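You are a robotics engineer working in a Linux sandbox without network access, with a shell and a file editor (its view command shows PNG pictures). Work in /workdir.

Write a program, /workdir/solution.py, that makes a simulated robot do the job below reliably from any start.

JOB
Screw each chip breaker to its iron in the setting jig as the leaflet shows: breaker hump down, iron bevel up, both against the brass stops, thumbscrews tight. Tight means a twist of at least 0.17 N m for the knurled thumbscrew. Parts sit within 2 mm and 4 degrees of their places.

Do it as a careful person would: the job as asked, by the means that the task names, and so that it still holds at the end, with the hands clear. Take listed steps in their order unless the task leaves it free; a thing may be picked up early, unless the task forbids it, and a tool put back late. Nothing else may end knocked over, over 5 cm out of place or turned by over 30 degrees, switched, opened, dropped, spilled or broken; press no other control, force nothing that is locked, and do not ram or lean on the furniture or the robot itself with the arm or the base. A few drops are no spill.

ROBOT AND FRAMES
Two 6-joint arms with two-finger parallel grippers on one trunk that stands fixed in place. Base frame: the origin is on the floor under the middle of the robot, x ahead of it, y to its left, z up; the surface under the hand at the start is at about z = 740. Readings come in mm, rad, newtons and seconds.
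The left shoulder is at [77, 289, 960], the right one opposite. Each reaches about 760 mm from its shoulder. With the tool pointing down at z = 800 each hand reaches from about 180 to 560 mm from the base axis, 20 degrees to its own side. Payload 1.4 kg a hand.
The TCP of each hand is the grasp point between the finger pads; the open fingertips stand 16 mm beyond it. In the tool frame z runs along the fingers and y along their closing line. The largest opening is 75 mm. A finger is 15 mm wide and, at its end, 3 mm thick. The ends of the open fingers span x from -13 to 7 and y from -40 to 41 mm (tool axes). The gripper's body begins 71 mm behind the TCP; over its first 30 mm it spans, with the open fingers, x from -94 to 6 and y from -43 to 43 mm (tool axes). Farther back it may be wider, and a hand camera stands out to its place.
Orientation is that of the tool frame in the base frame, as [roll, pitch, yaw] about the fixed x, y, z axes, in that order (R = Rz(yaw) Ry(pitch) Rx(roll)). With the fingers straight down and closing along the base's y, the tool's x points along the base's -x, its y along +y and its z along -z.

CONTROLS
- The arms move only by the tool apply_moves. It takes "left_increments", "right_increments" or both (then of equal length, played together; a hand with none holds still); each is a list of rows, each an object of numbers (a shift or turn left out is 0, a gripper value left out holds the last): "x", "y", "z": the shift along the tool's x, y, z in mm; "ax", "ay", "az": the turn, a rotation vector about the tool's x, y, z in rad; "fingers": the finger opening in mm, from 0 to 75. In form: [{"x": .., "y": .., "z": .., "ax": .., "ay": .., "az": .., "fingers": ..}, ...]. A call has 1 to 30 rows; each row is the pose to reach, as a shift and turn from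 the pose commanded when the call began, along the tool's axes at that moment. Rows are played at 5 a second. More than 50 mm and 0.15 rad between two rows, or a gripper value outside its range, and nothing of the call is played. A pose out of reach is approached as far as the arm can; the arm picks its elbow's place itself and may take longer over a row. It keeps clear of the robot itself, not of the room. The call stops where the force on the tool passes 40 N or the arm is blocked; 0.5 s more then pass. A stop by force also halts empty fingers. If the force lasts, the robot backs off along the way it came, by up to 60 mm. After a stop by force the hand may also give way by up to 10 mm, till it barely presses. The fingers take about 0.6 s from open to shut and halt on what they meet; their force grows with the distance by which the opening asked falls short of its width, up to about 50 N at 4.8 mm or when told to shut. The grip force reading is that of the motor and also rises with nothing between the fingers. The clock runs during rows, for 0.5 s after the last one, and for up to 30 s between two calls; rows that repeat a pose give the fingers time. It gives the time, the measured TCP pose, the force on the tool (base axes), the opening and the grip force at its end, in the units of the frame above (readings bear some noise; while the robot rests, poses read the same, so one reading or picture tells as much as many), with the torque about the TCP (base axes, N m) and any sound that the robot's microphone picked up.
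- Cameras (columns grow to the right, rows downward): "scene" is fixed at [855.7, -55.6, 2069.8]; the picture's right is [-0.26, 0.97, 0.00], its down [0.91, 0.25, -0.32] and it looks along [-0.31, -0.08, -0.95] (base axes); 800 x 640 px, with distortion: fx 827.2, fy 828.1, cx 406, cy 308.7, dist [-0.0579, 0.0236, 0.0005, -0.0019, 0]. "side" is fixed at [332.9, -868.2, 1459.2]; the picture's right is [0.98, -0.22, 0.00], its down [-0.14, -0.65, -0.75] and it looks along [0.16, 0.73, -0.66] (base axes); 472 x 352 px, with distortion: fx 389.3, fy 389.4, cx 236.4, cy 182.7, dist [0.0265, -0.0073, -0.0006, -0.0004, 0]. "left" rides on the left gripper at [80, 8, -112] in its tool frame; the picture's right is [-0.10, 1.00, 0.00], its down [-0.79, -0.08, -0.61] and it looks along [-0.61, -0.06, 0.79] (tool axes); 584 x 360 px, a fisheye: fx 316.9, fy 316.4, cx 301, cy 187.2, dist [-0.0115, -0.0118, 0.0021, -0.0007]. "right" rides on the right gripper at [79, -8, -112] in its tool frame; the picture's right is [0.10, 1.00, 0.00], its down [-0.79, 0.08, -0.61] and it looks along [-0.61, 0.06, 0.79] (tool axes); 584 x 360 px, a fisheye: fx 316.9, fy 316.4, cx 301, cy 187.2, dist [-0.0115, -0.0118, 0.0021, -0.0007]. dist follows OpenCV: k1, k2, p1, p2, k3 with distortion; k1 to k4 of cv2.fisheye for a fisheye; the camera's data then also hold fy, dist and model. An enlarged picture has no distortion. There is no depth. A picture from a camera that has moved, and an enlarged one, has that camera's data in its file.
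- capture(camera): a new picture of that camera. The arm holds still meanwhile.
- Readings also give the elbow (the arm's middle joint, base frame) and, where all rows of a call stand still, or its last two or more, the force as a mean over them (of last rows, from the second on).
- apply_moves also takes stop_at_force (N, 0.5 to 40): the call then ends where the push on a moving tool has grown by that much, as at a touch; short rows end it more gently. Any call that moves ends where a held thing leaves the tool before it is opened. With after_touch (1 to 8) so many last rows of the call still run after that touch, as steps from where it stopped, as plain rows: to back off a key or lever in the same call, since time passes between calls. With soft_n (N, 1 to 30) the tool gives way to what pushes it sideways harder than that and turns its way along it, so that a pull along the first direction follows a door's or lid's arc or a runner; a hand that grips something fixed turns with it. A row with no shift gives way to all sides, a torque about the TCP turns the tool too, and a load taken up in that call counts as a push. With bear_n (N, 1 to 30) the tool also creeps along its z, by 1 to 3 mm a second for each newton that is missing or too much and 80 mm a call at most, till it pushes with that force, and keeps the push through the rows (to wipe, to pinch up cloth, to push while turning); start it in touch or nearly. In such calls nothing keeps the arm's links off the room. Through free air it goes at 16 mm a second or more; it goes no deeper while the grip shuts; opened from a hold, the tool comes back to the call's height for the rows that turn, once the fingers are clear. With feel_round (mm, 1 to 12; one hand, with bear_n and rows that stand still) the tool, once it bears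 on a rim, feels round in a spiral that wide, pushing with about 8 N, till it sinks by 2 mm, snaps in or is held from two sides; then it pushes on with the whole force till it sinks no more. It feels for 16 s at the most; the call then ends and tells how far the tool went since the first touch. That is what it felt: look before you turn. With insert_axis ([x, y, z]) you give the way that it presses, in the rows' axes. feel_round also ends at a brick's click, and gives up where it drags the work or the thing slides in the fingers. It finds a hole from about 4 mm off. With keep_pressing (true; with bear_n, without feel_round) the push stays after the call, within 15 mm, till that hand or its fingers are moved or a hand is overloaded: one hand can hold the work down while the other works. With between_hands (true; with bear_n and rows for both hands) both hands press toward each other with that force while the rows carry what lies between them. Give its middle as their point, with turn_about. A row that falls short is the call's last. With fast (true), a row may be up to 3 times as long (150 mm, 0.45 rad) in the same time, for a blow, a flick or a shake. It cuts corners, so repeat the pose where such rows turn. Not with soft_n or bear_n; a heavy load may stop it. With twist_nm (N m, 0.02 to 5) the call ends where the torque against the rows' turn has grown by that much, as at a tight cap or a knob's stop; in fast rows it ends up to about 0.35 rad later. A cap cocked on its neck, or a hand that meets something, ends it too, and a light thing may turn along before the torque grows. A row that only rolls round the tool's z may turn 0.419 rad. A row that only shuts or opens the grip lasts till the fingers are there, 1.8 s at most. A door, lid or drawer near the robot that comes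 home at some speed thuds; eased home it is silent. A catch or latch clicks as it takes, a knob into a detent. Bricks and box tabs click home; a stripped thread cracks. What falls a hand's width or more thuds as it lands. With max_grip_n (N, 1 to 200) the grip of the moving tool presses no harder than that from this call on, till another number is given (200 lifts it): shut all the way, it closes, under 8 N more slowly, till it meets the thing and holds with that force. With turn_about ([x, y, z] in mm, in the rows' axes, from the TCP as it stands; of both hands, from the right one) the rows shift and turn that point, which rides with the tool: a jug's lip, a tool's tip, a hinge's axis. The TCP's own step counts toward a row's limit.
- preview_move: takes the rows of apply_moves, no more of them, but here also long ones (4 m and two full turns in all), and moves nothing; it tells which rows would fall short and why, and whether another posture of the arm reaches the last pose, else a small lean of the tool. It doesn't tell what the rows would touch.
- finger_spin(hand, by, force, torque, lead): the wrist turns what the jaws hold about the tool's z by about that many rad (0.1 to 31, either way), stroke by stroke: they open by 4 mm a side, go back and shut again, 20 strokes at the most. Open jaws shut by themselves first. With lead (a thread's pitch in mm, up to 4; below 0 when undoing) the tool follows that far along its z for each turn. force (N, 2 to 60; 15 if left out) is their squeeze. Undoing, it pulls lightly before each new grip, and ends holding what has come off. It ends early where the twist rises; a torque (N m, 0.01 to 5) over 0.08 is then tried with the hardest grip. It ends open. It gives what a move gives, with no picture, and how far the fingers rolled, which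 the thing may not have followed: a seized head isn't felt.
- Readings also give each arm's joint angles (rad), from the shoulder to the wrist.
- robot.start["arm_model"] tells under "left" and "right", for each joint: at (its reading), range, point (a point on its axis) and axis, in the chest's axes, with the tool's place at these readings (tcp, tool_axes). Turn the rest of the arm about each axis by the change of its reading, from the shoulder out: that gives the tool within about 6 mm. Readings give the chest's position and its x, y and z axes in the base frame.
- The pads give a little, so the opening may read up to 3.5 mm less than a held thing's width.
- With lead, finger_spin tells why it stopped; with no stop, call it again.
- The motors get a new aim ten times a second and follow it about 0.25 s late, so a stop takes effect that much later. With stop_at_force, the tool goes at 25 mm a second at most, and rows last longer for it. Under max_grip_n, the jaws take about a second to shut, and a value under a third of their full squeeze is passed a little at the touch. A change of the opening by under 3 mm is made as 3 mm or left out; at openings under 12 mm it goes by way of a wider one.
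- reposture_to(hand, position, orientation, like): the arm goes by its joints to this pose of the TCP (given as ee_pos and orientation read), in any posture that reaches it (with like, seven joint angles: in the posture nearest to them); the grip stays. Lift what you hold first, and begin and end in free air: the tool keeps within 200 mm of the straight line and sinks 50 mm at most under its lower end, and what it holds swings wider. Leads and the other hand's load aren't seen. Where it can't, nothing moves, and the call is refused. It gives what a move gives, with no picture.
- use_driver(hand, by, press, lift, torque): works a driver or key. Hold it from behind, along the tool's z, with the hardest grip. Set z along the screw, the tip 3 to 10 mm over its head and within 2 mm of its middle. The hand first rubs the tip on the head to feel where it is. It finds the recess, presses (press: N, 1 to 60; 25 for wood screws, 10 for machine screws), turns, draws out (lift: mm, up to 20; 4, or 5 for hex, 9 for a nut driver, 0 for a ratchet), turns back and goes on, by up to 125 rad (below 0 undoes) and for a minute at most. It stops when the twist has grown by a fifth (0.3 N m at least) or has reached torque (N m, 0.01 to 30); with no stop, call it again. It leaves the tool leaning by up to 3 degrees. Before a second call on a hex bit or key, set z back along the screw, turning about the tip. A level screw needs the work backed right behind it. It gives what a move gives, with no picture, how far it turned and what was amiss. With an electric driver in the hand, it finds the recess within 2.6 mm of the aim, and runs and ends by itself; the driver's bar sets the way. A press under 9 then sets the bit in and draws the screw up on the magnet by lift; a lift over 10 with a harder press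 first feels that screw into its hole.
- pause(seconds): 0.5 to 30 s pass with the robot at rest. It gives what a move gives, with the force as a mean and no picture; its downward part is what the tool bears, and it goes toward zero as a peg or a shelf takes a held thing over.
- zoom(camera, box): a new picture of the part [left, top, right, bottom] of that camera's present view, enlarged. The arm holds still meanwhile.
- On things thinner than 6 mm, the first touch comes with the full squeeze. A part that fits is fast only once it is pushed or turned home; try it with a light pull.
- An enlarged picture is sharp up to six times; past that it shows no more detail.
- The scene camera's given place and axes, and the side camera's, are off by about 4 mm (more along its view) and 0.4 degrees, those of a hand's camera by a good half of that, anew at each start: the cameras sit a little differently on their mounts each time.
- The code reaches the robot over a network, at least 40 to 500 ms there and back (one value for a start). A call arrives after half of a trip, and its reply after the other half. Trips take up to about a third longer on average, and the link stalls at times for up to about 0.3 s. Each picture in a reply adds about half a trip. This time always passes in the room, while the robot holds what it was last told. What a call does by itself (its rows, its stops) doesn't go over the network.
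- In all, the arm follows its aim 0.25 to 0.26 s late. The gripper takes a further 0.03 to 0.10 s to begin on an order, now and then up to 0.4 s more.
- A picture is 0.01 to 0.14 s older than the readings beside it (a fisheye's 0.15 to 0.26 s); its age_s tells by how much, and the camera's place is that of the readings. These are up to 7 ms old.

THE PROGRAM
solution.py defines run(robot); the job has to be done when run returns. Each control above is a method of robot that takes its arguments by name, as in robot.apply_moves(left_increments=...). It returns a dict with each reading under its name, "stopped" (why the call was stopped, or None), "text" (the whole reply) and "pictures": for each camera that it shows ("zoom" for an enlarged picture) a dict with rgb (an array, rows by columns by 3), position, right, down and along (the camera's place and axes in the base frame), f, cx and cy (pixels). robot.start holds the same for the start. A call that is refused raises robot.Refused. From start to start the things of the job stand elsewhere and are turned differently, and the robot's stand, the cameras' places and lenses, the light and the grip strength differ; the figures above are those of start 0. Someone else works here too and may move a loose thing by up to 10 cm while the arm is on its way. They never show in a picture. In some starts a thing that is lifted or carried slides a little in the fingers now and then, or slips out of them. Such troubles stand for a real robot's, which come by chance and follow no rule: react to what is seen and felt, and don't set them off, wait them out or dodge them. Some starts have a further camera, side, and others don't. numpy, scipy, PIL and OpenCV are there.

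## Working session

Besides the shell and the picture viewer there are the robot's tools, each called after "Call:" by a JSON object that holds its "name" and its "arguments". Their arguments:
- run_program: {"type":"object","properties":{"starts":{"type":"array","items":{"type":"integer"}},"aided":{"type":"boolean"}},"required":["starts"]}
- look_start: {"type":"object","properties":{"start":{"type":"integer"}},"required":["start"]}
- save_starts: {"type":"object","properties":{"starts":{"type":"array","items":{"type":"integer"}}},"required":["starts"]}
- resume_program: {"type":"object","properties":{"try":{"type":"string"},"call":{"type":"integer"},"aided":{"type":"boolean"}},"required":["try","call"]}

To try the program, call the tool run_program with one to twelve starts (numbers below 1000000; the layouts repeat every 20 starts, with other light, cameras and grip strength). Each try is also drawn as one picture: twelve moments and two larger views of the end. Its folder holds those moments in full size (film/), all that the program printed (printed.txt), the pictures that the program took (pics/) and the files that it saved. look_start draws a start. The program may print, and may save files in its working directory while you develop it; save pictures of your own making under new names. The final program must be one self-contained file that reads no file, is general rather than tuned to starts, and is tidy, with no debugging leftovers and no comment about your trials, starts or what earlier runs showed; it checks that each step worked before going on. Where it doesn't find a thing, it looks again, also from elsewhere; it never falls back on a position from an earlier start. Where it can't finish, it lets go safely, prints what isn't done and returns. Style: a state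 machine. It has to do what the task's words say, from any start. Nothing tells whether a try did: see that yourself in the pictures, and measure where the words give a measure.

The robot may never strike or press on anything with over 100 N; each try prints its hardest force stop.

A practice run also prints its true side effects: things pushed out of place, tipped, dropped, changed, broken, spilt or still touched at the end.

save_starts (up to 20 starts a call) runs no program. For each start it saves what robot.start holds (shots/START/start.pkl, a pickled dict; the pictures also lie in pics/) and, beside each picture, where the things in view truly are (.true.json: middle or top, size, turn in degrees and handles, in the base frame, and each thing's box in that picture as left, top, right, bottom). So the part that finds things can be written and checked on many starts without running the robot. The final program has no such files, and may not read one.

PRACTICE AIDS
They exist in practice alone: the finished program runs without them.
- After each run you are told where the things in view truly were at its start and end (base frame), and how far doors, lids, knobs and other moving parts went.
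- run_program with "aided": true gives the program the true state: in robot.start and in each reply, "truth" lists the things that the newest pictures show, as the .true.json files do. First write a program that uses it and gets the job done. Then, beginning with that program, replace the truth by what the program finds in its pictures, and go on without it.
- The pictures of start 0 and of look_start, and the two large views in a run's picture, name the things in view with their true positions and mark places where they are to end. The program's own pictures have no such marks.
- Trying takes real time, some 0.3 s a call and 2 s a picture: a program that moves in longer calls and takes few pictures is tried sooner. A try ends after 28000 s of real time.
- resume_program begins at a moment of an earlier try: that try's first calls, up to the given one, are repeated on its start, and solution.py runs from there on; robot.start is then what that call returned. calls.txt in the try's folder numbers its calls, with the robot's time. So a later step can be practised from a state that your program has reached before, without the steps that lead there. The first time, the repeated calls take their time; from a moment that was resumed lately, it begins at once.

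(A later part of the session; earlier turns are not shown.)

```bash
cd /workdir; cat src/f_job.py
```

```text
# -------------------------------------------------------------------------------- the job

SEARCH_SPOTS = np.array([(-270, 110, 10), (-270, -110, 10), (-260, 0, 10), (-110, 0, 25),
                         (-120, 200, 15), (-120, -210, 15), (-280, 280, 10), (-280, -280, 10)], float)
BEARING_SPOTS = np.array([(-140, 40, 20), (-130, 150, 15), (-90, 0, 20), (-180, 0, 15), (-130, 80, 15)])
TURNING_GRIP, BEARING = 42.0, 4.0
FARTHEST_STRAY = 220.0
MOST_TROUBLES, MOST_MOVES, MOST_SETBACKS = 25, 70, 10


class Job:
    """The state machine: each state is a method that does one step and returns the next state."""

    def __init__(self, robot):
        self.robot, self.bench = robot, Bench(robot)
        self.move = self.screw = self.stroke = None
        self.troubles = self.moves = self.searches = 0
        self.setbacks = {thing: 0 for thing in self.bench.things}
        self.checked, self.spoilt = [], []

    def run(self):
        state = self.get_bearings
        while state:
            try:
                state = state()
            except (Trouble, self.robot.Refused, ValueError) as trouble:
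                print(f"{state.__name__}: {trouble}")
                self.troubles += 1
                if state == self.give_up:
                    break
                state = self.recover if self.troubles < MOST_TROUBLES else self.give_up
        self.report()

    # finding the way about

    def get_bearings(self):
        """Finds the station and the plates, and learns where each hand truly is."""
        bench = self.bench
        bench.notice(bench.overview(), bench.things)
        for arm in bench.arms:
            views = bench.tour(BEARING_SPOTS * (1, arm.side, 1), [arm], 130)
            if len(list(islice((view for view in views if view.matched), 3))) < 2:
                raise Trouble(f"the {arm.name} hand's camera doesn't make out the jig")
        return self.choose

    def due(self):
        """The things that the leaflet's present step still asks for."""
        bench = self.bench
        for step in (bench.breakers, bench.irons):
            left = [plate for plate in step if not plate.seated and plate.bay not in self.spoilt]
            if left or step not in self.checked:
                return left
        return [screw for screw in bench.screws if not screw.tight and screw.bay not in self.spoilt
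                and self.setbacks[screw] < MOST_SETBACKS and self.goals(screw)]

    def goals(self, thing):
        if isinstance(thing, Plate):
            return [thing.seat]
        taken = [screw.bay for screw in self.bench.screws if screw is not thing]
        return [self.bench.hole(bay) for bay in BAYS if bay not in taken + self.spoilt]

    def plan(self, thing):
        """The next move for a thing. After setbacks, chance has a say, so that other ways get tried."""
        return self.bench.next_move(thing, self.goals(thing), min(self.setbacks[thing], 3) / 2)

    def choose(self):
        """Picks the next move. A bay is left alone once a plate has had too many setbacks."""
        self.spoilt += [plate.bay for plate in self.bench.breakers + self.bench.irons
                        if self.setbacks[plate] >= MOST_SETBACKS and not plate.seated]
        due = self.due()
        if not due:
            return self.check_jig
        if self.moves > MOST_MOVES:
            return self.give_up
        for screw in (each for each in due if isinstance(each, Screw)):
            self.judge(screw)
            if screw.bay:
                self.screw = screw
                return self.reach_screw if screw.seated else self.check_jig
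        if any(thing.place is None for thing in due) and self.searches < 2:
            return self.search
        best = None
        for thing in sorted((each for each in due if each.place is not None),
                            key=lambda each: (self.setbacks[each], each.place[0, 3])):
            move = self.plan(thing)
            best = min(move, best or move, key=lambda each: each.cost)
            if best.cost < 4:
                break
        if best is None or np.isinf(best.cost):
            for thing in due:
                thing.lose()
                self.setbacks[thing] += 3
            self.searches = 0
            raise Trouble(f"no way is known to fetch the {due[0].name}")
        self.move, self.moves = best, self.moves + 1
        return self.approach

    def search(self):
        """Looks for what is missing: from above, and with the hands' cameras from several sides."""
        bench, due = self.bench, self.due()
        self.searches += 1
        for view in chain([bench.overview()], bench.tour(SEARCH_SPOTS)):
            bench.notice(view, due)
            if all(thing.place is not None for thing in due):
                self.searches = 0
                break
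        return self.choose

    def sight(self, arm, thing):
        """Measures a lying thing anew from where the hand is; tells whether it was seen."""
        bench = self.bench
        view = bench.look(arm)
        thing.lose()
        bench.notice(view, [thing])
        if thing.place is not None and apart(thing.place, thing.last_place)[0] > FARTHEST_STRAY:
            thing.place = None
        return thing.place is not None

    # moving a thing

    def approach(self):
        """Brings the hand over the thing and makes sure that it still lies as planned for."""
        bench, move = self.bench, self.move
        thing, planned = move.thing, move.thing.place
        bench.travel(move.arm, shift(z=HOVER) @ move.hand, move.opening)
        if not self.sight(move.arm, thing):
            raise Trouble(f"the {thing.name} is no longer where it was")
        if self.judge(thing):
            return self.choose
        self.move = self.plan(thing) if self.has_strayed(thing, planned) else bench.adjusted(move, planned)
        if np.isinf(self.move.cost):
            return self.choose
        if ((self.move.arm, self.move.how, self.move.opening) != (move.arm, move.how, move.opening)
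                or np.dot(apart(self.move.hand, move.hand), (1, 60)) > 20):
            self.moves += 1
            return self.approach if self.moves <= MOST_MOVES else self.give_up
        return {"grasp": self.grasp, "drag": self.drag, "pinch": self.pinch}[move.how]

    @staticmethod
    def has_strayed(thing, planned):
        axis = 0 if isinstance(thing, Plate) else 2
        return (apart(thing.place, planned)[0] > 2.5
                or np.linalg.norm((thing.place - planned)[:3, axis]) > 4 * DEG)

    def come_down(self):
        """Lowers the hand to just over its place on the thing, by a last look at both."""
        thing, arm = self.move.thing, self.move.arm
        for _ in range(3):
            planned = thing.place
            arm.go(shift(z=14) @ self.move.hand, pace=12)
            if not self.sight(arm, thing) or apart(thing.place, planned)[0] > 12:
                break
            self.move = self.bench.adjusted(self.move, planned)
            if apart(thing.place, planned)[0] < 4:
                arm.settle(shift(z=14) @ self.move.hand)
                return self.move.hand
        raise Trouble(f"the {thing.name} has moved")

    def drag(self):
        """Draws a plate that lies too far off toward the robot."""
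        hand = self.come_down()
        plate, arm, goal = self.move.thing, self.move.arm, self.move.goal
        before, pull = plate.place, shift(x=goal[0, 3] - plate.place[0, 3] - WRIST_LAG)
        press = shift(z=-np.interp(np.arccos(-hand[2, 2]), (10 * DEG, 42 * DEG), (12, 26)))
        arm.go(press @ hand, pull @ press @ hand, pace=6)
        plate.place = goal
        arm.go(pull @ shift(z=HOVER) @ hand, pace=10)
        if not self.sight(arm, plate) or apart(plate.place, before)[0] < 8:
            raise Trouble(f"the {plate.name} didn't follow the fingers")
        return self.choose

    def close_on(self):
        """Takes the thing between the fingers; tells the hand's place there."""
        hand = self.come_down()
        bench, thing, arm = self.bench, self.move.thing, self.move.arm
        if carry(hand, hand_points(thing.width, thing.width))[:, 2].min() < 1.5:
            arm.go(shift(z=-3) @ hand, pace=4)
        else:
            arm.go(hand, pace=4)
            arm.settle(hand, tries=2)
        arm.grip(0, thing.GRIP_FORCE)
        bench.held, bench.in_hand = thing, inverse(arm.place) @ thing.place
        bench.in_hand[1, 3] = 0
        thing.picked_up()
        return hand

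    def pinch(self):
        """Takes a screw out of a tight spot and lets it lie in the open."""
        bench, arm, hand = self.bench, self.move.arm, self.close_on()
        if not 4 < arm.opening < 28:
            raise Trouble("the thumbscrew isn't in the fingers")
        arm.go(shift(z=HOVER) @ hand, pace=7)
        bench.travel(arm, shift(z=15) @ self.landing())
        bench.look(arm)
        self.let_go()
        return self.choose

    def grasp(self):
        hand = self.close_on()
        self.check_hold()
        self.move.arm.go(shift(z=HOVER - 5) @ hand, pace=7)
        self.measure_hold()
        return self.carry

    def check_hold(self):
        thing, arm = self.bench.held, self.move.arm
        if not -3.5 < arm.opening - thing.width < 3:
            raise Trouble(f"the {thing.name} isn't in the fingers: they are {arm.opening:.1f} mm apart")

    def measure_hold(self):
        """Sees how the thing now sits in the fingers."""
        bench, arm = self.bench, self.move.arm
        self.check_hold()
        thing, view = bench.held, bench.look(arm)
        if isinstance(thing, Screw):
            view = bench.enlarged(view, thing.place[:3, 3], 30)
        axes = np.kron(np.eye(2), arm.place[:3, :3])
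        best = Sighting(None, 0.0)
        for slide, pitch in ((1.5, 2), (8, 10)):
            if best.rating < PLAIN:
                spread = np.diag([slide, 1.5, slide, 1.5 * DEG, pitch * DEG, 1.5 * DEG]) ** 2
                sighting = thing.measure(view, thing.place, axes @ spread @ axes.T)
                best = sighting if sighting.rating > best.rating + 0.05 else best
        if best.rating < FAINT:
            raise Trouble(f"the {thing.name} can't be made out in the fingers")
        thing.place, bench.in_hand = best.place, inverse(arm.place) @ best.place

    def landing(self):
        """The hand's place that puts the held thing at its goal, or at a rest if that has none."""
        bench, thing, arm, goal = self.bench, self.move.thing, self.move.arm, self.move.goal
        ground, points = bench.ground(), hand_points(thing.width, thing.opening)
        spins = pose(turn_about(Z, np.arange(0, 360, 10 if isinstance(thing, Screw) else 360) * DEG))
        for goals in (lambda: [goal], lambda: thing.rests(ground)):
            places = (np.reshape(goals(), (-1, 1, 4, 4)) @ spins).reshape(-1, 4, 4)
            hands = places @ inverse(bench.in_hand)
            costs = (effort(arm, shift(z=2) @ hands, points, ground)
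                     + np.array([np.dot(apart(hand, arm.place), (0.003, 0.3)) for hand in hands]))
            if np.isfinite(costs).any():
                self.move = self.move._replace(goal=places[costs.argmin()])
                return hands[costs.argmin()]
        raise Trouble(f"the {thing.name} sits too badly in the fingers")

    def carry(self):
        """Brings the held thing to just over its goal."""
        bench, arm = self.bench, self.move.arm
        for _ in range(4):
            hand = self.landing()
            bench.travel(arm, shift(z=HOVER - 8) @ hand)
            self.measure_hold()
            if np.dot(apart(self.landing(), hand), (1, 60)) < 15:
                break
        for _ in range(3):
            hand = self.landing()
            over = shift(z=11 if isinstance(bench.held, Plate) else 7) @ hand
            arm.go(over, pace=6)
            arm.settle(over)
            self.measure_hold()
            if np.dot(apart(self.landing(), hand), (1, 60)) < 5:
                break
        return self.set_down

    def set_down(self):
        """Lowers the held thing into its place and lets go. A plate is slid up to its stop."""
        bench, arm = self.bench, self.move.arm
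        hand, thing, goal = self.landing(), bench.held, self.move.goal
        at_goal = any(apart(goal, each)[0] < 1 for each in self.goals(thing))
        if isinstance(thing, Plate) and at_goal:
            pivot = shift(x=thing.front - 26)
            tipped = goal @ pivot @ pose(turn_about(Y, 2.2 * DEG * (not thing.is_iron))) @ inverse(pivot)
            back = shift(x=-1.2 if thing.is_iron else -2.5) @ tipped @ inverse(bench.in_hand)
            arm.settle(shift(z=11) @ back)
            arm.go(shift(z=-1) @ back, shift(x=3.5, z=-2) @ tipped @ inverse(bench.in_hand),
                   shift(x=3.5, z=-4) @ hand, pace=2)
        else:
            arm.settle(shift(z=7) @ hand, within=0.5)
            arm.go(shift(z=-1.5) @ hand, pace=2)
        self.check_hold()
        arm.grip(thing.opening)
        bench.held, thing.place = None, goal
        self.judge(thing)
        arm.go(shift(z=HOVER - 10) @ hand, pace=7)
        self.sight(arm, thing)
        if not self.judge(thing) and at_goal:
            self.setbacks[thing] += 1
        return self.choose

    def judge(self, thing):
        """Notes and tells whether a thing, as last seen, sits in its place in the jig."""
        thing.seated = False
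        if thing.place is None or thing.idle:
            return False
        if isinstance(thing, Plate):
            off = carry(thing.place, thing.corners) - carry(thing.seat, thing.corners)
            if np.linalg.norm(off, axis=1).max() < 2.0:
                thing.seated, thing.place = True, thing.seat
        elif thing.place[2, 2] > np.cos(12 * DEG):
            for bay in BAYS:
                if np.linalg.norm((self.bench.hole(bay) - thing.place)[:3, 3] * (1, 1, 0.4)) < 3.5:
                    thing.seated, thing.bay = True, bay
        return thing.seated

    # screwing down

    def reach_screw(self):
        """Brings the open fingers round the head of a screw that stands in its hole."""
        bench, screw = self.bench, self.screw
        self.stroke = bench.best_stroke(screw, min(self.setbacks[screw], 2) / 2)
        if np.isinf(self.stroke.cost):
            self.spoilt.append(screw.bay)
            raise Trouble("no hand has room to turn the thumbscrew")
        arm, hands = self.stroke.arm, self.stroke_places()
        self.move = Move(0, screw, arm, None, None, "turn", screw.opening)
        bench.travel(arm, shift(z=HOVER - 10) @ hands[-1], screw.opening)
        self.sight(arm, screw)
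        if not self.judge(screw):
            raise Trouble("the thumbscrew doesn't stand in its hole")
        self.swing(shift(z=HOVER - 10) @ hands[::-1])
        arm.go(shift(z=8) @ hands[0], pace=5)
        bench.look(arm)
        arm.go(hands[0], pace=4)
        return self.turn_screw

    def stroke_places(self):
        """The hand's places along the next stroke, which is short once the screw is about home."""
        screw, (_, _, lean, depth, yaws) = self.screw, self.stroke
        sunk = min(screw.turns + 0.5, Screw.TURNS) * Screw.PITCH
        steps = max(round((Screw.TURNS + 0.15 - screw.turns) * 2 * np.pi / STROKE_STEP), 6)
        return turning(self.bench.hole(screw.bay)[:3, 3] - sunk * Z, yaws[:steps + 1], lean, depth)

    def swing(self, hands):
        """Leads the open hand round the screw."""
        arm = self.stroke.arm
        if arm.follow(arm.eased(np.r_[[arm.read], arm.as_read(hands)], 1.5 * GENTLE_BEND)):
            raise Trouble("the hand has met something beside the thumbscrew")

    def turn_screw(self):
        """One stroke, bearing down a little. On a tight screw the pads slip, which limits the twist."""
        screw, arm, hands = self.screw, self.stroke.arm, self.stroke_places()
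        if len(screw.twists) % 4 == 3:
            self.bench.look(arm)
        arm.settle(hands[0], within=1.2, tries=2)
        arm.grip(0, TURNING_GRIP)
        if not -5 < arm.opening - screw.width < 3:
            raise Trouble("the thumbscrew isn't between the fingers")
        arm.play([shift(z=-BEARING) @ arm.command] * 2)
        before = arm.read
        if arm.trace(hands):
            raise Trouble("the hand has met something while it turned the thumbscrew")
        screw.turned(apart(before, arm.read)[1], arm.torque[2])
        arm.play([shift(z=BEARING) @ arm.command] * 4, screw.opening)
        if screw.stands_twist or screw.turns > Screw.MOST_TURNS:
            return self.leave_screw
        self.swing(np.r_[shift(z=2) @ hands[::-1], hands[:1]])
        return self.turn_screw

    def leave_screw(self):
        """Lifts the hand off the screw. One that neither sinks nor stands the twist has to be set anew."""
        screw, arm = self.screw, self.stroke.arm
        arm.go(shift(z=HOVER - 10) @ arm.place, pace=7)
        self.sight(arm, screw)
        if not self.judge(screw):
            raise Trouble("the thumbscrew is gone from its hole")
        screw.tight = screw.stands_twist
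        if not screw.tight:
            screw.idle = screw.place[2, 3] > Screw.TIGHT_HEIGHT + 1.5
            raise Trouble("the thumbscrew hasn't come tight")
        return self.choose

    # checking and ending

    def check_jig(self):
        """With the arms away, sees from above that all plates laid so far sit in their places.

        Plates that have left their bay with a screw in them are left alone.
        """
        bench = self.bench
        step = bench.irons if bench.breakers in self.checked else bench.breakers
        view = bench.enlarged(bench.overview(), np.array([-100.0, -5, 28]), 135)
        match_station(view, pose(position=STATION_MIDDLE), spread_of(1, 1, 0.05, 0.2), 0)
        for plate in (each for each in step if each.bay not in self.spoilt):
            place, rating = plate.measure(view, plate.seat, spread_of(2, 0.3, 0.3, 1.5))
            plate.lose()
            if rating > FAINT:
                plate.place = place
            if not self.judge(plate) and any(screw.bay is plate.bay for screw in bench.screws):
                self.spoilt.append(plate.bay)
        for screw in bench.screws:
            if not screw.seated and screw.bay not in self.spoilt:
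                screw.bay = None
        if step in self.checked:
            return self.choose if self.due() else None
        if all(plate.seated or plate.bay in self.spoilt for plate in step):
            self.checked.append(step)
        return self.choose

    def let_go(self):
        """Lowers whatever is held onto what lies below, opens the fingers and lifts the hand."""
        bench, arm = self.bench, self.move.arm
        thing = bench.held
        if thing and arm.opening > 8:
            spots = carry(arm.place, np.r_[carry(bench.in_hand, thing.skin[::20]),
                                           hand_points(arm.opening, arm.opening)])
            drop = (spots[:, 2] - bench.ground().at(spots)).min() - 3
            if drop > 1:
                arm.go(shift(z=-drop) @ arm.place, pace=4)
        if thing:
            bench.held = None
            thing.lose()
        arm.grip(min(max(arm.opening + 12, 36), 75))
        arm.go(arm.raised(arm.place, max(arm.place[2, 3] + 15, 75)), pace=10)

    def recover(self):
        if self.bench.station is None or any(arm.wood is None for arm in self.bench.arms):
            return self.get_bearings
        if self.move:
            self.setbacks[self.move.thing] += 1
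            self.let_go()
            self.move = None
        return self.choose

    def give_up(self):
        if self.move:
            self.let_go()
        for arm in self.bench.arms:
            self.bench.park(arm)

    def report(self):
        bench = self.bench
        left = [f"the {plate.name} isn't in its place" for plate in bench.breakers + bench.irons
                if not plate.seated]
        left += [f"no thumbscrew is tight in the {bay.name} bay" for bay in BAYS
                 if not any(screw.tight and screw.bay is bay for screw in bench.screws)]
        print("Not done: " + "; ".join(left) if left else "All three chip breakers are screwed on.")


def run(robot):
    Job(robot).run()
```

```bash
cd /workdir; cat src/c_things.py
```

```text
# ---------------------------------------------------------------------- plates and screws

Sighting = namedtuple("Sighting", "place rating")
FAINT, FOUND, PLAIN = 0.45, 0.62, 0.78
LOOSE = spread_of(1.5, 1.5, 1.5, 1.5)


def chosen(edges, keep):
    return Edges(*(each[keep] for each in edges))


def rim(corners, step=2.0):
    """Edge points along a level line of corners that has its thing on the left."""
    parts = []
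    for start, end in zip(corners[:-1], corners[1:]):
        points = spaced(np.array(start, float), np.array(end, float), step, 1.0)
        along = np.tile(unit(np.subtract(end, start)), (len(points), 1))
        parts.append(Edges(points, along, np.cross(Z, along)))
    return joined(parts)


def arc(middle, radius, first=0.0, last=2 * np.pi, step=1.5):
    """Edge points on a level circle, rising outward."""
    angles = np.linspace(first, last, int((last - first) * radius / step) + 2)[1:-1]
    outward = np.stack([np.cos(angles), np.sin(angles), 0 * angles], -1)
    return Edges(middle + radius * outward, np.cross(Z, outward), outward)


def gripping(yaw, lean, depth):
    """The hand with the middle of its fingertips so far past the origin."""
    return pose(hand_axes(yaw, lean)) @ shift(x=-1.0, z=depth - FINGERTIP)


class Thing:
    """A loose part of the job. Its place is None while it isn't known.

    Its holds are places of the hand in its own frame, a row for each way to hold it.
    """

    place, last_place, seated, idle = None, None, False, False

    def lose(self):
        if self.place is not None:
            self.place, self.last_place = None, self.place

    def picked_up(self):
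        self.seated = self.idle = False

    def visible(self, view, place, edges):
        points, rising = carry(place, edges.points), edges.rising @ place[:3, :3].T
        points = points + 0.4 * unit(view.place[:3, 3] - points)
        return chosen(edges, view.shows(points, [self]) & view.clear(points - 1.5 * rising, [self]))

    def fit(self, view, start, spread):
        def sights_at(change):
            return [Sight(view, channel, self.visible(view, moved(start, change), edges),
                          lambda each: inverse(view.place) @ moved(start, each))
                    for channel, edges in self.outlines(view, moved(start, change))]

        return search_edges(sights_at, spread)

    def measure(self, view, start, spread):
        """The thing's place by its edges, where the start is known to within a spread."""
        fit = self.fit(view, start, spread + LOOSE)
        ray = np.r_[start[:3, 3] - view.place[:3, 3], 0, 0, 0] * self.SIZE_DOUBT
        noise = (np.linalg.inv(fit.information / 9 + np.linalg.inv(100 * LOOSE))
                 + np.outer(ray, ray) + spread_of(0.3, 0.3, 0.3, 0.3))
        weights = np.linalg.solve(spread + noise, fit.change)
        change = spread @ weights if fit.change @ weights < 25 else fit.change
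        return Sighting(moved(start, change), fit.share * min(1, fit.matched / 30))


class Plate(Thing):
    """A breaker or an iron. Its frame lies in the middle of its top face, x toward its edge."""

    THICKNESS, HOLE_BACK, SIZE_DOUBT, GRIP_FORCE = 3.0, 75.0, 0.005, 200

    def __init__(self, bay, is_iron):
        self.bay, self.is_iron, self.width, self.opening = bay, is_iron, bay.width, bay.width + 14
        self.name = f"{bay.name} {'iron' if is_iron else 'chip breaker'}"
        self.front, half = (bay.iron_length if is_iron else 118.0) / 2, bay.width / 2
        front, (taper, inset) = self.front, (24, 10) if is_iron else (16, 8)
        side = [(-front, half - inset), (taper - front, half), (front, half)]
        self.body = Body([prism(side + [(x, -y) for x, y in side[::-1]], 2, -self.THICKNESS, 0)])
        self.corners = self.body.prisms[0].corners
        self.seat = shift(bay.setback * is_iron - front - 0.4, bay.y,
                          BAR_TOP + self.THICKNESS * (1 + is_iron))

        flat = side[:2] + [(front - (6 if is_iron else 20), half)]
        rims = [rim([(x, y, 0) for x, y in flat[::-1]] + [(x, -y, 0) for x, y in flat])]
        if is_iron:
            back, mouth, gap = 36.25 - front, front - 34.0, 5.25
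            rims += [arc((back, 0, 0), gap, np.pi / 2, 3 * np.pi / 2),
                     arc((mouth, 0, 0), 8.0, -2.3, 2.3),
                     rim([(back, gap, 0), (mouth - 6, gap, 0)]),
                     rim([(mouth - 6, -gap, 0), (back, -gap, 0)])]
        else:
            back, mouth, gap = front - self.HOLE_BACK, front - self.HOLE_BACK, 4.0
            rims.append(arc((back, 0, 0), gap))
        ends = ((front, -self.THICKNESS), (front - 6, 0)) if is_iron else ((front, 0),)
        self.rims = [joined(rims + [rim([(x, -half, z), (x, half, z)])]) for x, z in ends]

        def face(step):
            points = level_grid((-front, front), (-half, half), 0.0, step).reshape(-1, 3)
            x, y, _ = points.T
            slot = is_iron & (np.hypot(x - x.clip(back, mouth), y) < gap)
            return points[(self.body.room(points) < 0.1) & ~slot]

        self.skin, self.dots = face(0.7), face(2.9)

        along, yaw, lean, depth = grid_of(
            np.arange(-60, 61, 4), (0, np.pi), np.array([-20, -10, 0, 10, 20, 28, 35, 42]) * DEG,
            (8.0, 5.5, 2.7))
        keep = (abs(along) < front - 24) & ((depth > 3) | (abs(lean) < 0.2))
        depth = np.where(depth > 3, depth, depth - 6 * abs(np.sin(lean)))
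        self.holds = (shift(along, 0, -depth) @ gripping(yaw, lean, 0))[keep, None]
        self.hold_costs = ((along / 30) ** 2 + np.maximum(abs(along) - 44, 0) / 2 + 2 * (lean - 12 * DEG) ** 2
                           + np.interp(depth, (2.7, 5.5, 8), (7, 0.5, 0)))[keep]

    def outlines(self, view, place):
        eye = carry(inverse(place), view.place[:3, 3])
        bevel_hidden = self.is_iron and eye[2] < (self.front - 6 - eye[0]) / 2
        return [(view.steel, self.rims[int(bevel_hidden)])]

    def resting(self, place, ground):
        """Where the plate comes to lie when it is let down at a place."""
        level = pose(turn_about(Z, np.arctan2(place[1, 0], place[0, 0])), place[:3, 3] * (1, 1, 0))
        hump = np.maximum(3 - abs(self.dots[:, 0] - self.front + 10) / 3, 0) * (not self.is_iron)
        under = self.dots + np.outer(ground.at(carry(level, self.dots), -2) + hump, Z)
        planes = ConvexHull(np.r_[under, [-100 * Z]]).equations
        planes = planes[planes[:, 2] > 0.3]
        plane = planes[np.argmin(-planes[:, 3] / planes[:, 2])]
        return level @ pose(turn(np.cross(Z, plane[:3])), (self.THICKNESS - plane[3] / plane[2]) * Z)

    def guesses(self, view, ground):
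        """Places where the view shows steel of about the plate's shape."""
        step, height, middle = 2.0, 19.0, int(self.front / 2) + 7
        grid = level_grid((-450, 120), (-500, 500), height, step)
        points = grid.reshape(-1, 3)
        seen = view.frames(points) & (points[:, 0] > TABLE_EDGE_X) & (points[:, 0] < 60)
        below = [each for each in view.things if self.is_iron and each.seated and each.bay is self.bay]
        seen[seen] = view.clear(points[seen], [self, *below], beyond=True)
        steel = np.float32(np.clip(view.plan(view.steel, grid) / 15, -1, 1) * seen.reshape(len(grid), -1))
        inside = np.zeros((2 * middle + 1,) * 2, np.float32)
        inside[tuple(np.int32(np.round(self.skin[:, :2] / step + middle)).T)] = 1
        around = cv2.dilate(inside, np.ones((5, 5))) - inside
        pattern, found = inside / inside.sum() - around / around.sum(), []
        for degrees in range(0, 360, 3):
            turned = cv2.warpAffine(pattern, cv2.getRotationMatrix2D((middle, middle), degrees, 1),
                                    pattern.shape)
            _, score, _, (column, row) = cv2.minMaxLoc(cv2.matchTemplate(steel, turned, cv2.TM_CCORR))
            found.append((score, pose(turn_about(Z, degrees * DEG), grid[row + middle, column + middle])))
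        places, eye = [], view.place[:3, 3]
        for score, place in sorted(found, key=lambda each: -each[0]):
            if score > 0.8 and all(np.dot(apart(place, other), (1, 60)) > 25 for other in places):
                places.append(place)
        for place in places[:3]:
            ray = place[:3, 3] - eye
            rise = self.resting(place, ground)[2, 3] - height
            yield self.resting(pose(position=ray * rise / ray[2]) @ place, ground)

    def sighting(self, view, ground, near=None):
        """The best match of the lying plate in a view: near a place, or else anywhere."""
        guesses = self.guesses(view, ground) if near is None else [self.resting(near, ground)]
        best = Sighting(None, 0.0)
        for guess in guesses:
            place, rating = self.measure(view, guess, spread_of(3, 0.3, 0.3, 2))
            resting = self.resting(place, ground)
            rating -= max(0, abs(place[2, 3] - resting[2, 3]) - 4) / 15
            if rating > best.rating and not self.is_mistaken(view, resting):
                best = Sighting(place, rating)
        return best

    def is_mistaken(self, view, place):
        """Whether a plate of another width matches the view at a place plainly better."""
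        kin = [each for each in view.things if isinstance(each, Plate) and each.is_iron == self.is_iron]
        shares = {each: each.fit(view, place, spread_of(3, 0.3, 0.2, 2)).share for each in kin}
        return max(shares.values()) > max(shares[self] + 0.1, PLAIN)

    def lies_firmly(self, places, ground):
        """Lets level places down on the station; tells which are then borne all round."""
        points = carry(places, self.dots)
        tops = ground.at(points, 4).max(1)
        borne = abs(STATION_RELIEF.at(points) - tops[:, None]) < 0.3
        quarters = [(borne & (self.dots[:, :2] * signs > 7).all(1)).any(1)
                    for signs in product((1, -1), (1, -1))]
        places[:, 2, 3] = tops + self.THICKNESS
        return np.all(quarters, 0) & (points[..., 0].min(1) > TABLE_EDGE_X - 30)

    def rests(self, ground):
        """Raised places where the plate may be laid down for a new hold."""
        found = []
        for yaw in np.arange(8) * np.pi / 4:
            x, y = grid_of(np.arange(-270, -20, 15), np.arange(-280, 270, 15))
            places = shift(x, y) @ pose(turn_about(Z, yaw))
            for place in places[self.lies_firmly(places, ground) & (places[:, 2, 3] > JIG_TOP + 4)]:
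                if place[2, 3] < 40 and all(np.dot(apart(place, other), (1, 60)) > 40 for other in found):
                    found.append(place)
        return found


class Screw(Thing):
    """A thumbscrew. Its frame lies in the middle of its head, z pointing away from the shank."""

    RADIUS, HALF_HEAD, SHANK_RADIUS, TIP, GRIP_FORCE = 11.25, 5.0, 3.8, 12.3, 30
    PITCH, TURNS, MOST_TURNS, TIGHT_HEIGHT, TIGHT_TWIST = 1.0, 3.0, 4.2, 35.0, 0.24
    STEADY_TILTS = np.array([0, 45, 90, 180]) * DEG
    name, width, opening = "thumbscrew", 2 * RADIUS, 35.0
    bay, turns, twists, tight = None, 0.0, (), False

    def __init__(self):
        def rings(radius, heights):
            return np.concatenate([arc(z * Z, radius, step=0.7).points for z in heights])

        ends = (self.HALF_HEAD, -self.HALF_HEAD)
        self.body = Body([prism(arc(0 * Z, self.RADIUS + 0.6, step=6).points[:, :2], 2, *ends[::-1]),
                          box(-4, 4, -4, 4, -self.TIP, -self.HALF_HEAD)])
        self.corners = np.r_[rings(self.RADIUS, ends)[::7], rings(self.SHANK_RADIUS, [-self.TIP])[::4]]
        self.skin = np.concatenate([rings(self.RADIUS, np.arange(-5, 5, 0.7)),
                                    rings(self.SHANK_RADIUS, np.arange(-self.TIP, -5, 0.7))]
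                                   + [rings(radius, ends) for radius in np.arange(0.5, 11, 0.7)])
        self.lines, self.parts = self.outline()
        lean, depth = grid_of(np.arange(-135, 180, 7.5) * DEG, (5.0, 3.0, 1.5))
        self.holds = gripping(np.arange(36) * 10 * DEG, lean[:, None], depth[:, None])
        self.hold_costs = np.interp(depth, (1.5, 3, 5), (1, 0.3, 0))

    def picked_up(self):
        super().picked_up()
        self.bay, self.turns, self.twists = None, 0.0, ()

    def turned(self, angle, twist):
        """Notes a stroke, and the twist that was read at its end."""
        self.turns += angle / (2 * np.pi)
        self.twists += (twist,)

    @property
    def stands_twist(self):
        """Whether it is run down and the last two strokes met a twist beyond the arm's own friction."""
        return self.turns > self.TURNS and min(self.twists[-2:]) - np.median(self.twists[:8]) > self.TIGHT_TWIST

    @staticmethod
    def attitudes(*kinds):
        """Some ways for a screw to lie, each kind given as a tilt and its number of directions."""
        return np.concatenate([turn_about(Z, np.arange(count) * 2 * np.pi / count)
                               @ turn_about(Y, degrees * DEG) for degrees, count in kinds])

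    def resting_heights(self, places, ground):
        points = carry(places, self.corners)
        return places[..., 2, 3] + (ground.at(points, -3) - points[..., 2]).max(-1)

    def outline(self):
        """The lines seen of a screw from its +x side and above, each with the brass on its left."""
        def half(radius, z, first, count=14):
            angles = (first + np.linspace(0, 180, count + 1)) * DEG
            return np.stack([radius * np.cos(angles), radius * np.sin(angles), z + 0 * angles], -1)

        def flank(radius, top, bottom):
            arch = half(radius, bottom, -90, int(radius * 1.3))
            return np.r_[np.linspace(arch[0] + (top - bottom) * Z, arch[0], 4, endpoint=False), arch,
                         np.linspace(arch[-1], arch[-1] + (top - bottom) * Z, 5)[1:]]

        top, bottom = self.HALF_HEAD, 0.6 - self.HALF_HEAD
        lines = (half(self.RADIUS, top, 90), flank(self.RADIUS, top, bottom), half(self.RADIUS, top, -90),
                  flank(self.SHANK_RADIUS, bottom, -self.TIP))
        return (np.concatenate([np.stack([line[:-1], line[1:]]) for line in lines], 1),
                np.concatenate([[index] * (len(line) - 1) for index, line in enumerate(lines)]))

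    def evidence(self, portrait, places, width):
        """How well a portrait bears out each place: in mm of outline, and as a share of it."""
        middle, axis = places[:, :3, 3], places[:, :3, 2]
        sight = unit(portrait.eye - middle)
        rise = dot(axis, sight)[:, None]
        up, slant = axis * np.sign(rise), np.sqrt(np.maximum(1 - rise ** 2, 0))
        across = unit(np.cross(up, sight))
        crease, shank = self.parts == 2, self.parts == 3
        lines = self.lines[:, None] * np.where(shank, np.sign(rise), 1)[..., None]
        starts, ends = middle[:, None] + lines @ np.stack([np.cross(across, up), across, up], 1)
        brass, colour, length = portrait.steps(starts, ends, width)
        x, y, z = self.lines.mean(0).T
        on_head = shank & (np.hypot(x - (self.HALF_HEAD + z) * slant / (abs(rise) + 1e-6), y) < self.RADIUS)
        length *= ~(on_head & (rise > 0)) * np.where(crease, np.minimum(x * slant / 3, 1), 1)
        colour = colour / (colour + 12)
        seen = np.where(crease | on_head, colour, 0.75 * brass / (abs(brass) + 8) + 0.35 * colour)
        return (length * (seen - 0.4)).sum(1), (length * seen).sum(1) / np.maximum(length.sum(1), 35)

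    def best_place(self, portrait, places, spread, doubt):
        """Breeds places from the likeliest so far, by ever smaller changes drawn from a spread."""
        chance, root = np.random.default_rng(0), np.linalg.cholesky(spread)
        for step, width in enumerate((1.5, 1.0, 1.0, 0.6, 0.6, 0.45, 0.45, 0.45)):
            scores = self.evidence(portrait, places, width)[0] - doubt(places)
            best = places[np.argsort(-scores)[:25]]
            changes = 0.8 * 0.7 ** step * chance.normal(size=(250, 6)) @ root.T
            places = np.r_[best, moved(np.repeat(best, 10, 0), changes)]
        return Sighting(best[0], self.evidence(portrait, best[:1], 0.45)[1][0])

    def measure(self, view, start, spread):
        """The screw's place by its outline, where the start is known to within a spread."""
        def doubt(places):
            changes = change_between(start, places)
            return 0.5 * dot(changes @ np.linalg.inv(spread), changes)

        changes = np.random.default_rng(0).normal(size=(600, 6)) @ np.linalg.cholesky(spread).T
        return self.best_place(Portrait(view, start[:3, 3], self), moved(start, changes), spread, doubt)

    def spots(self, view, ground):
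        """Where patches of brass of about a screw's size lie that aren't accounted for."""
        mask = cv2.morphologyEx(np.uint8(blurred(view.brass, 1.0) > 22), cv2.MORPH_OPEN, np.ones((3, 3)))
        _, _, stats, middles = cv2.connectedComponentsWithStats(mask)
        eye = view.place[:3, 3]
        known = [each.place[:3, 3] for each in view.things
                 if isinstance(each, Screw) and each is not self and each.place is not None]
        for area, middle in zip(stats[1:, cv2.CC_STAT_AREA], middles[1:]):
            ray = view.ray(middle)
            line = eye + np.outer((np.arange(55.0, 3, -1) - eye[2]) / min(ray[2], -0.1), ray)
            spot = line[np.argmax(line[:, 2] <= ground.at(line, -3) + 12)]
            area = area * (np.linalg.norm(spot - eye) / view.lens["f"]) ** 2
            if (80 < area < 1400 and TABLE_EDGE_X < spot[0] < 60 and abs(spot[1]) < NEIGHBOURS_Y
                    and STATION.stuff[STATION.hit(eye, ray[None])[1][0]] != BRASS
                    and all(np.linalg.norm(line - each, axis=1).min() > 12 for each in known)):
                yield spot

    def sighting(self, view, ground, near, holes=()):
        """The best match of the screw near a place: lying in any way, or standing in a hole."""
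        on_flat = np.ptp(ground.at(near[:3, 3] + arc(0 * Z, self.RADIUS).points)) < 2

        def doubt(places):
            tilts = np.arccos(places[:, 2, 2].clip(-1, 1))
            odd = abs(tilts[:, None] - self.STEADY_TILTS).min(1) / (2.5 * DEG)
            afloat = places[:, 2, 3] - self.resting_heights(places, ground)
            return (1.5 if on_flat else 0.6) * np.log(1 + odd ** 2) + 1.5 * np.log(1 + afloat ** 2)

        portrait = Portrait(view, near[:3, 3], self)
        spots = near[:3, 3] + level_grid((-8, 9), (-8, 9), 0.0, 2.0).reshape(-1, 3) @ portrait.axes
        attitudes = np.r_[self.attitudes((0, 1), (22, 8), (45, 16), (90, 16), (180, 1)), near[None, :3, :3]]
        places = pose(attitudes[:, None], spots).reshape(-1, 4, 4)
        rays = places[:, :3, 3] - portrait.eye
        rise = self.resting_heights(places, ground) - places[:, 2, 3]
        places[:, :3, 3] += rays * (rise / rays[:, 2])[:, None]
        kinds = np.digitize(places[:, 2, 2], (0.8, 0.99))
        along = np.r_[3 * portrait.axes[2], 0, 0, 0]
        spread = spread_of(1.2, 1.0, 5, 10) + np.outer(along, along)
        lying = [self.best_place(portrait, places[kinds == kind], spread, doubt) for kind in range(3)]
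        standing = [self.measure(view, shift(z=-1.5) @ hole, spread_of(1, 1.5, 3, 1))
                    for hole in holes if apart(hole, near)[0] < 12]
        places = np.array([each.place for each in lying + standing])
        doubts = np.r_[doubt(places[:3]), [-1.0] * len(standing)]
        return (lying + standing)[np.argmax(self.evidence(portrait, places, 0.45)[0] - doubts)]

    @staticmethod
    def free_spots(ground):
        """A few spots, well apart, where the ground is level all round."""
        spots = level_grid((-300, -130), (-270, 181), 0.0, 10.0).reshape(-1, 3)
        spots[:, 2] = ground.at(spots)
        spots = spots[ground.at(spots, 28) - ground.at(spots, -28) < 1]
        wishes = np.array([(-270, 120, 0), (-270, -130, 0), (-190, 160, 0), (-190, -170, 0), (-150, -265, 0)])
        return spots[np.unique(np.linalg.norm(spots - wishes[:, None], axis=2).argmin(1))]

    def rests(self, ground):
        """Free places where the screw may be set down for a new hold; from 105 it drops on its rim."""
        found = [pose(position=hole + self.TIP * Z) for hole in HOLDER_HOLES
                 if ground.at(hole, 25) < HOLDER_TOP + 1]
        for spot in self.free_spots(ground):
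            places = pose(self.attitudes((0, 1), (45, 4), (90, 4), (105, 4)), spot)
            places[:, 2, 3] = self.resting_heights(places, ground)
            found += list(places)
        return found
```

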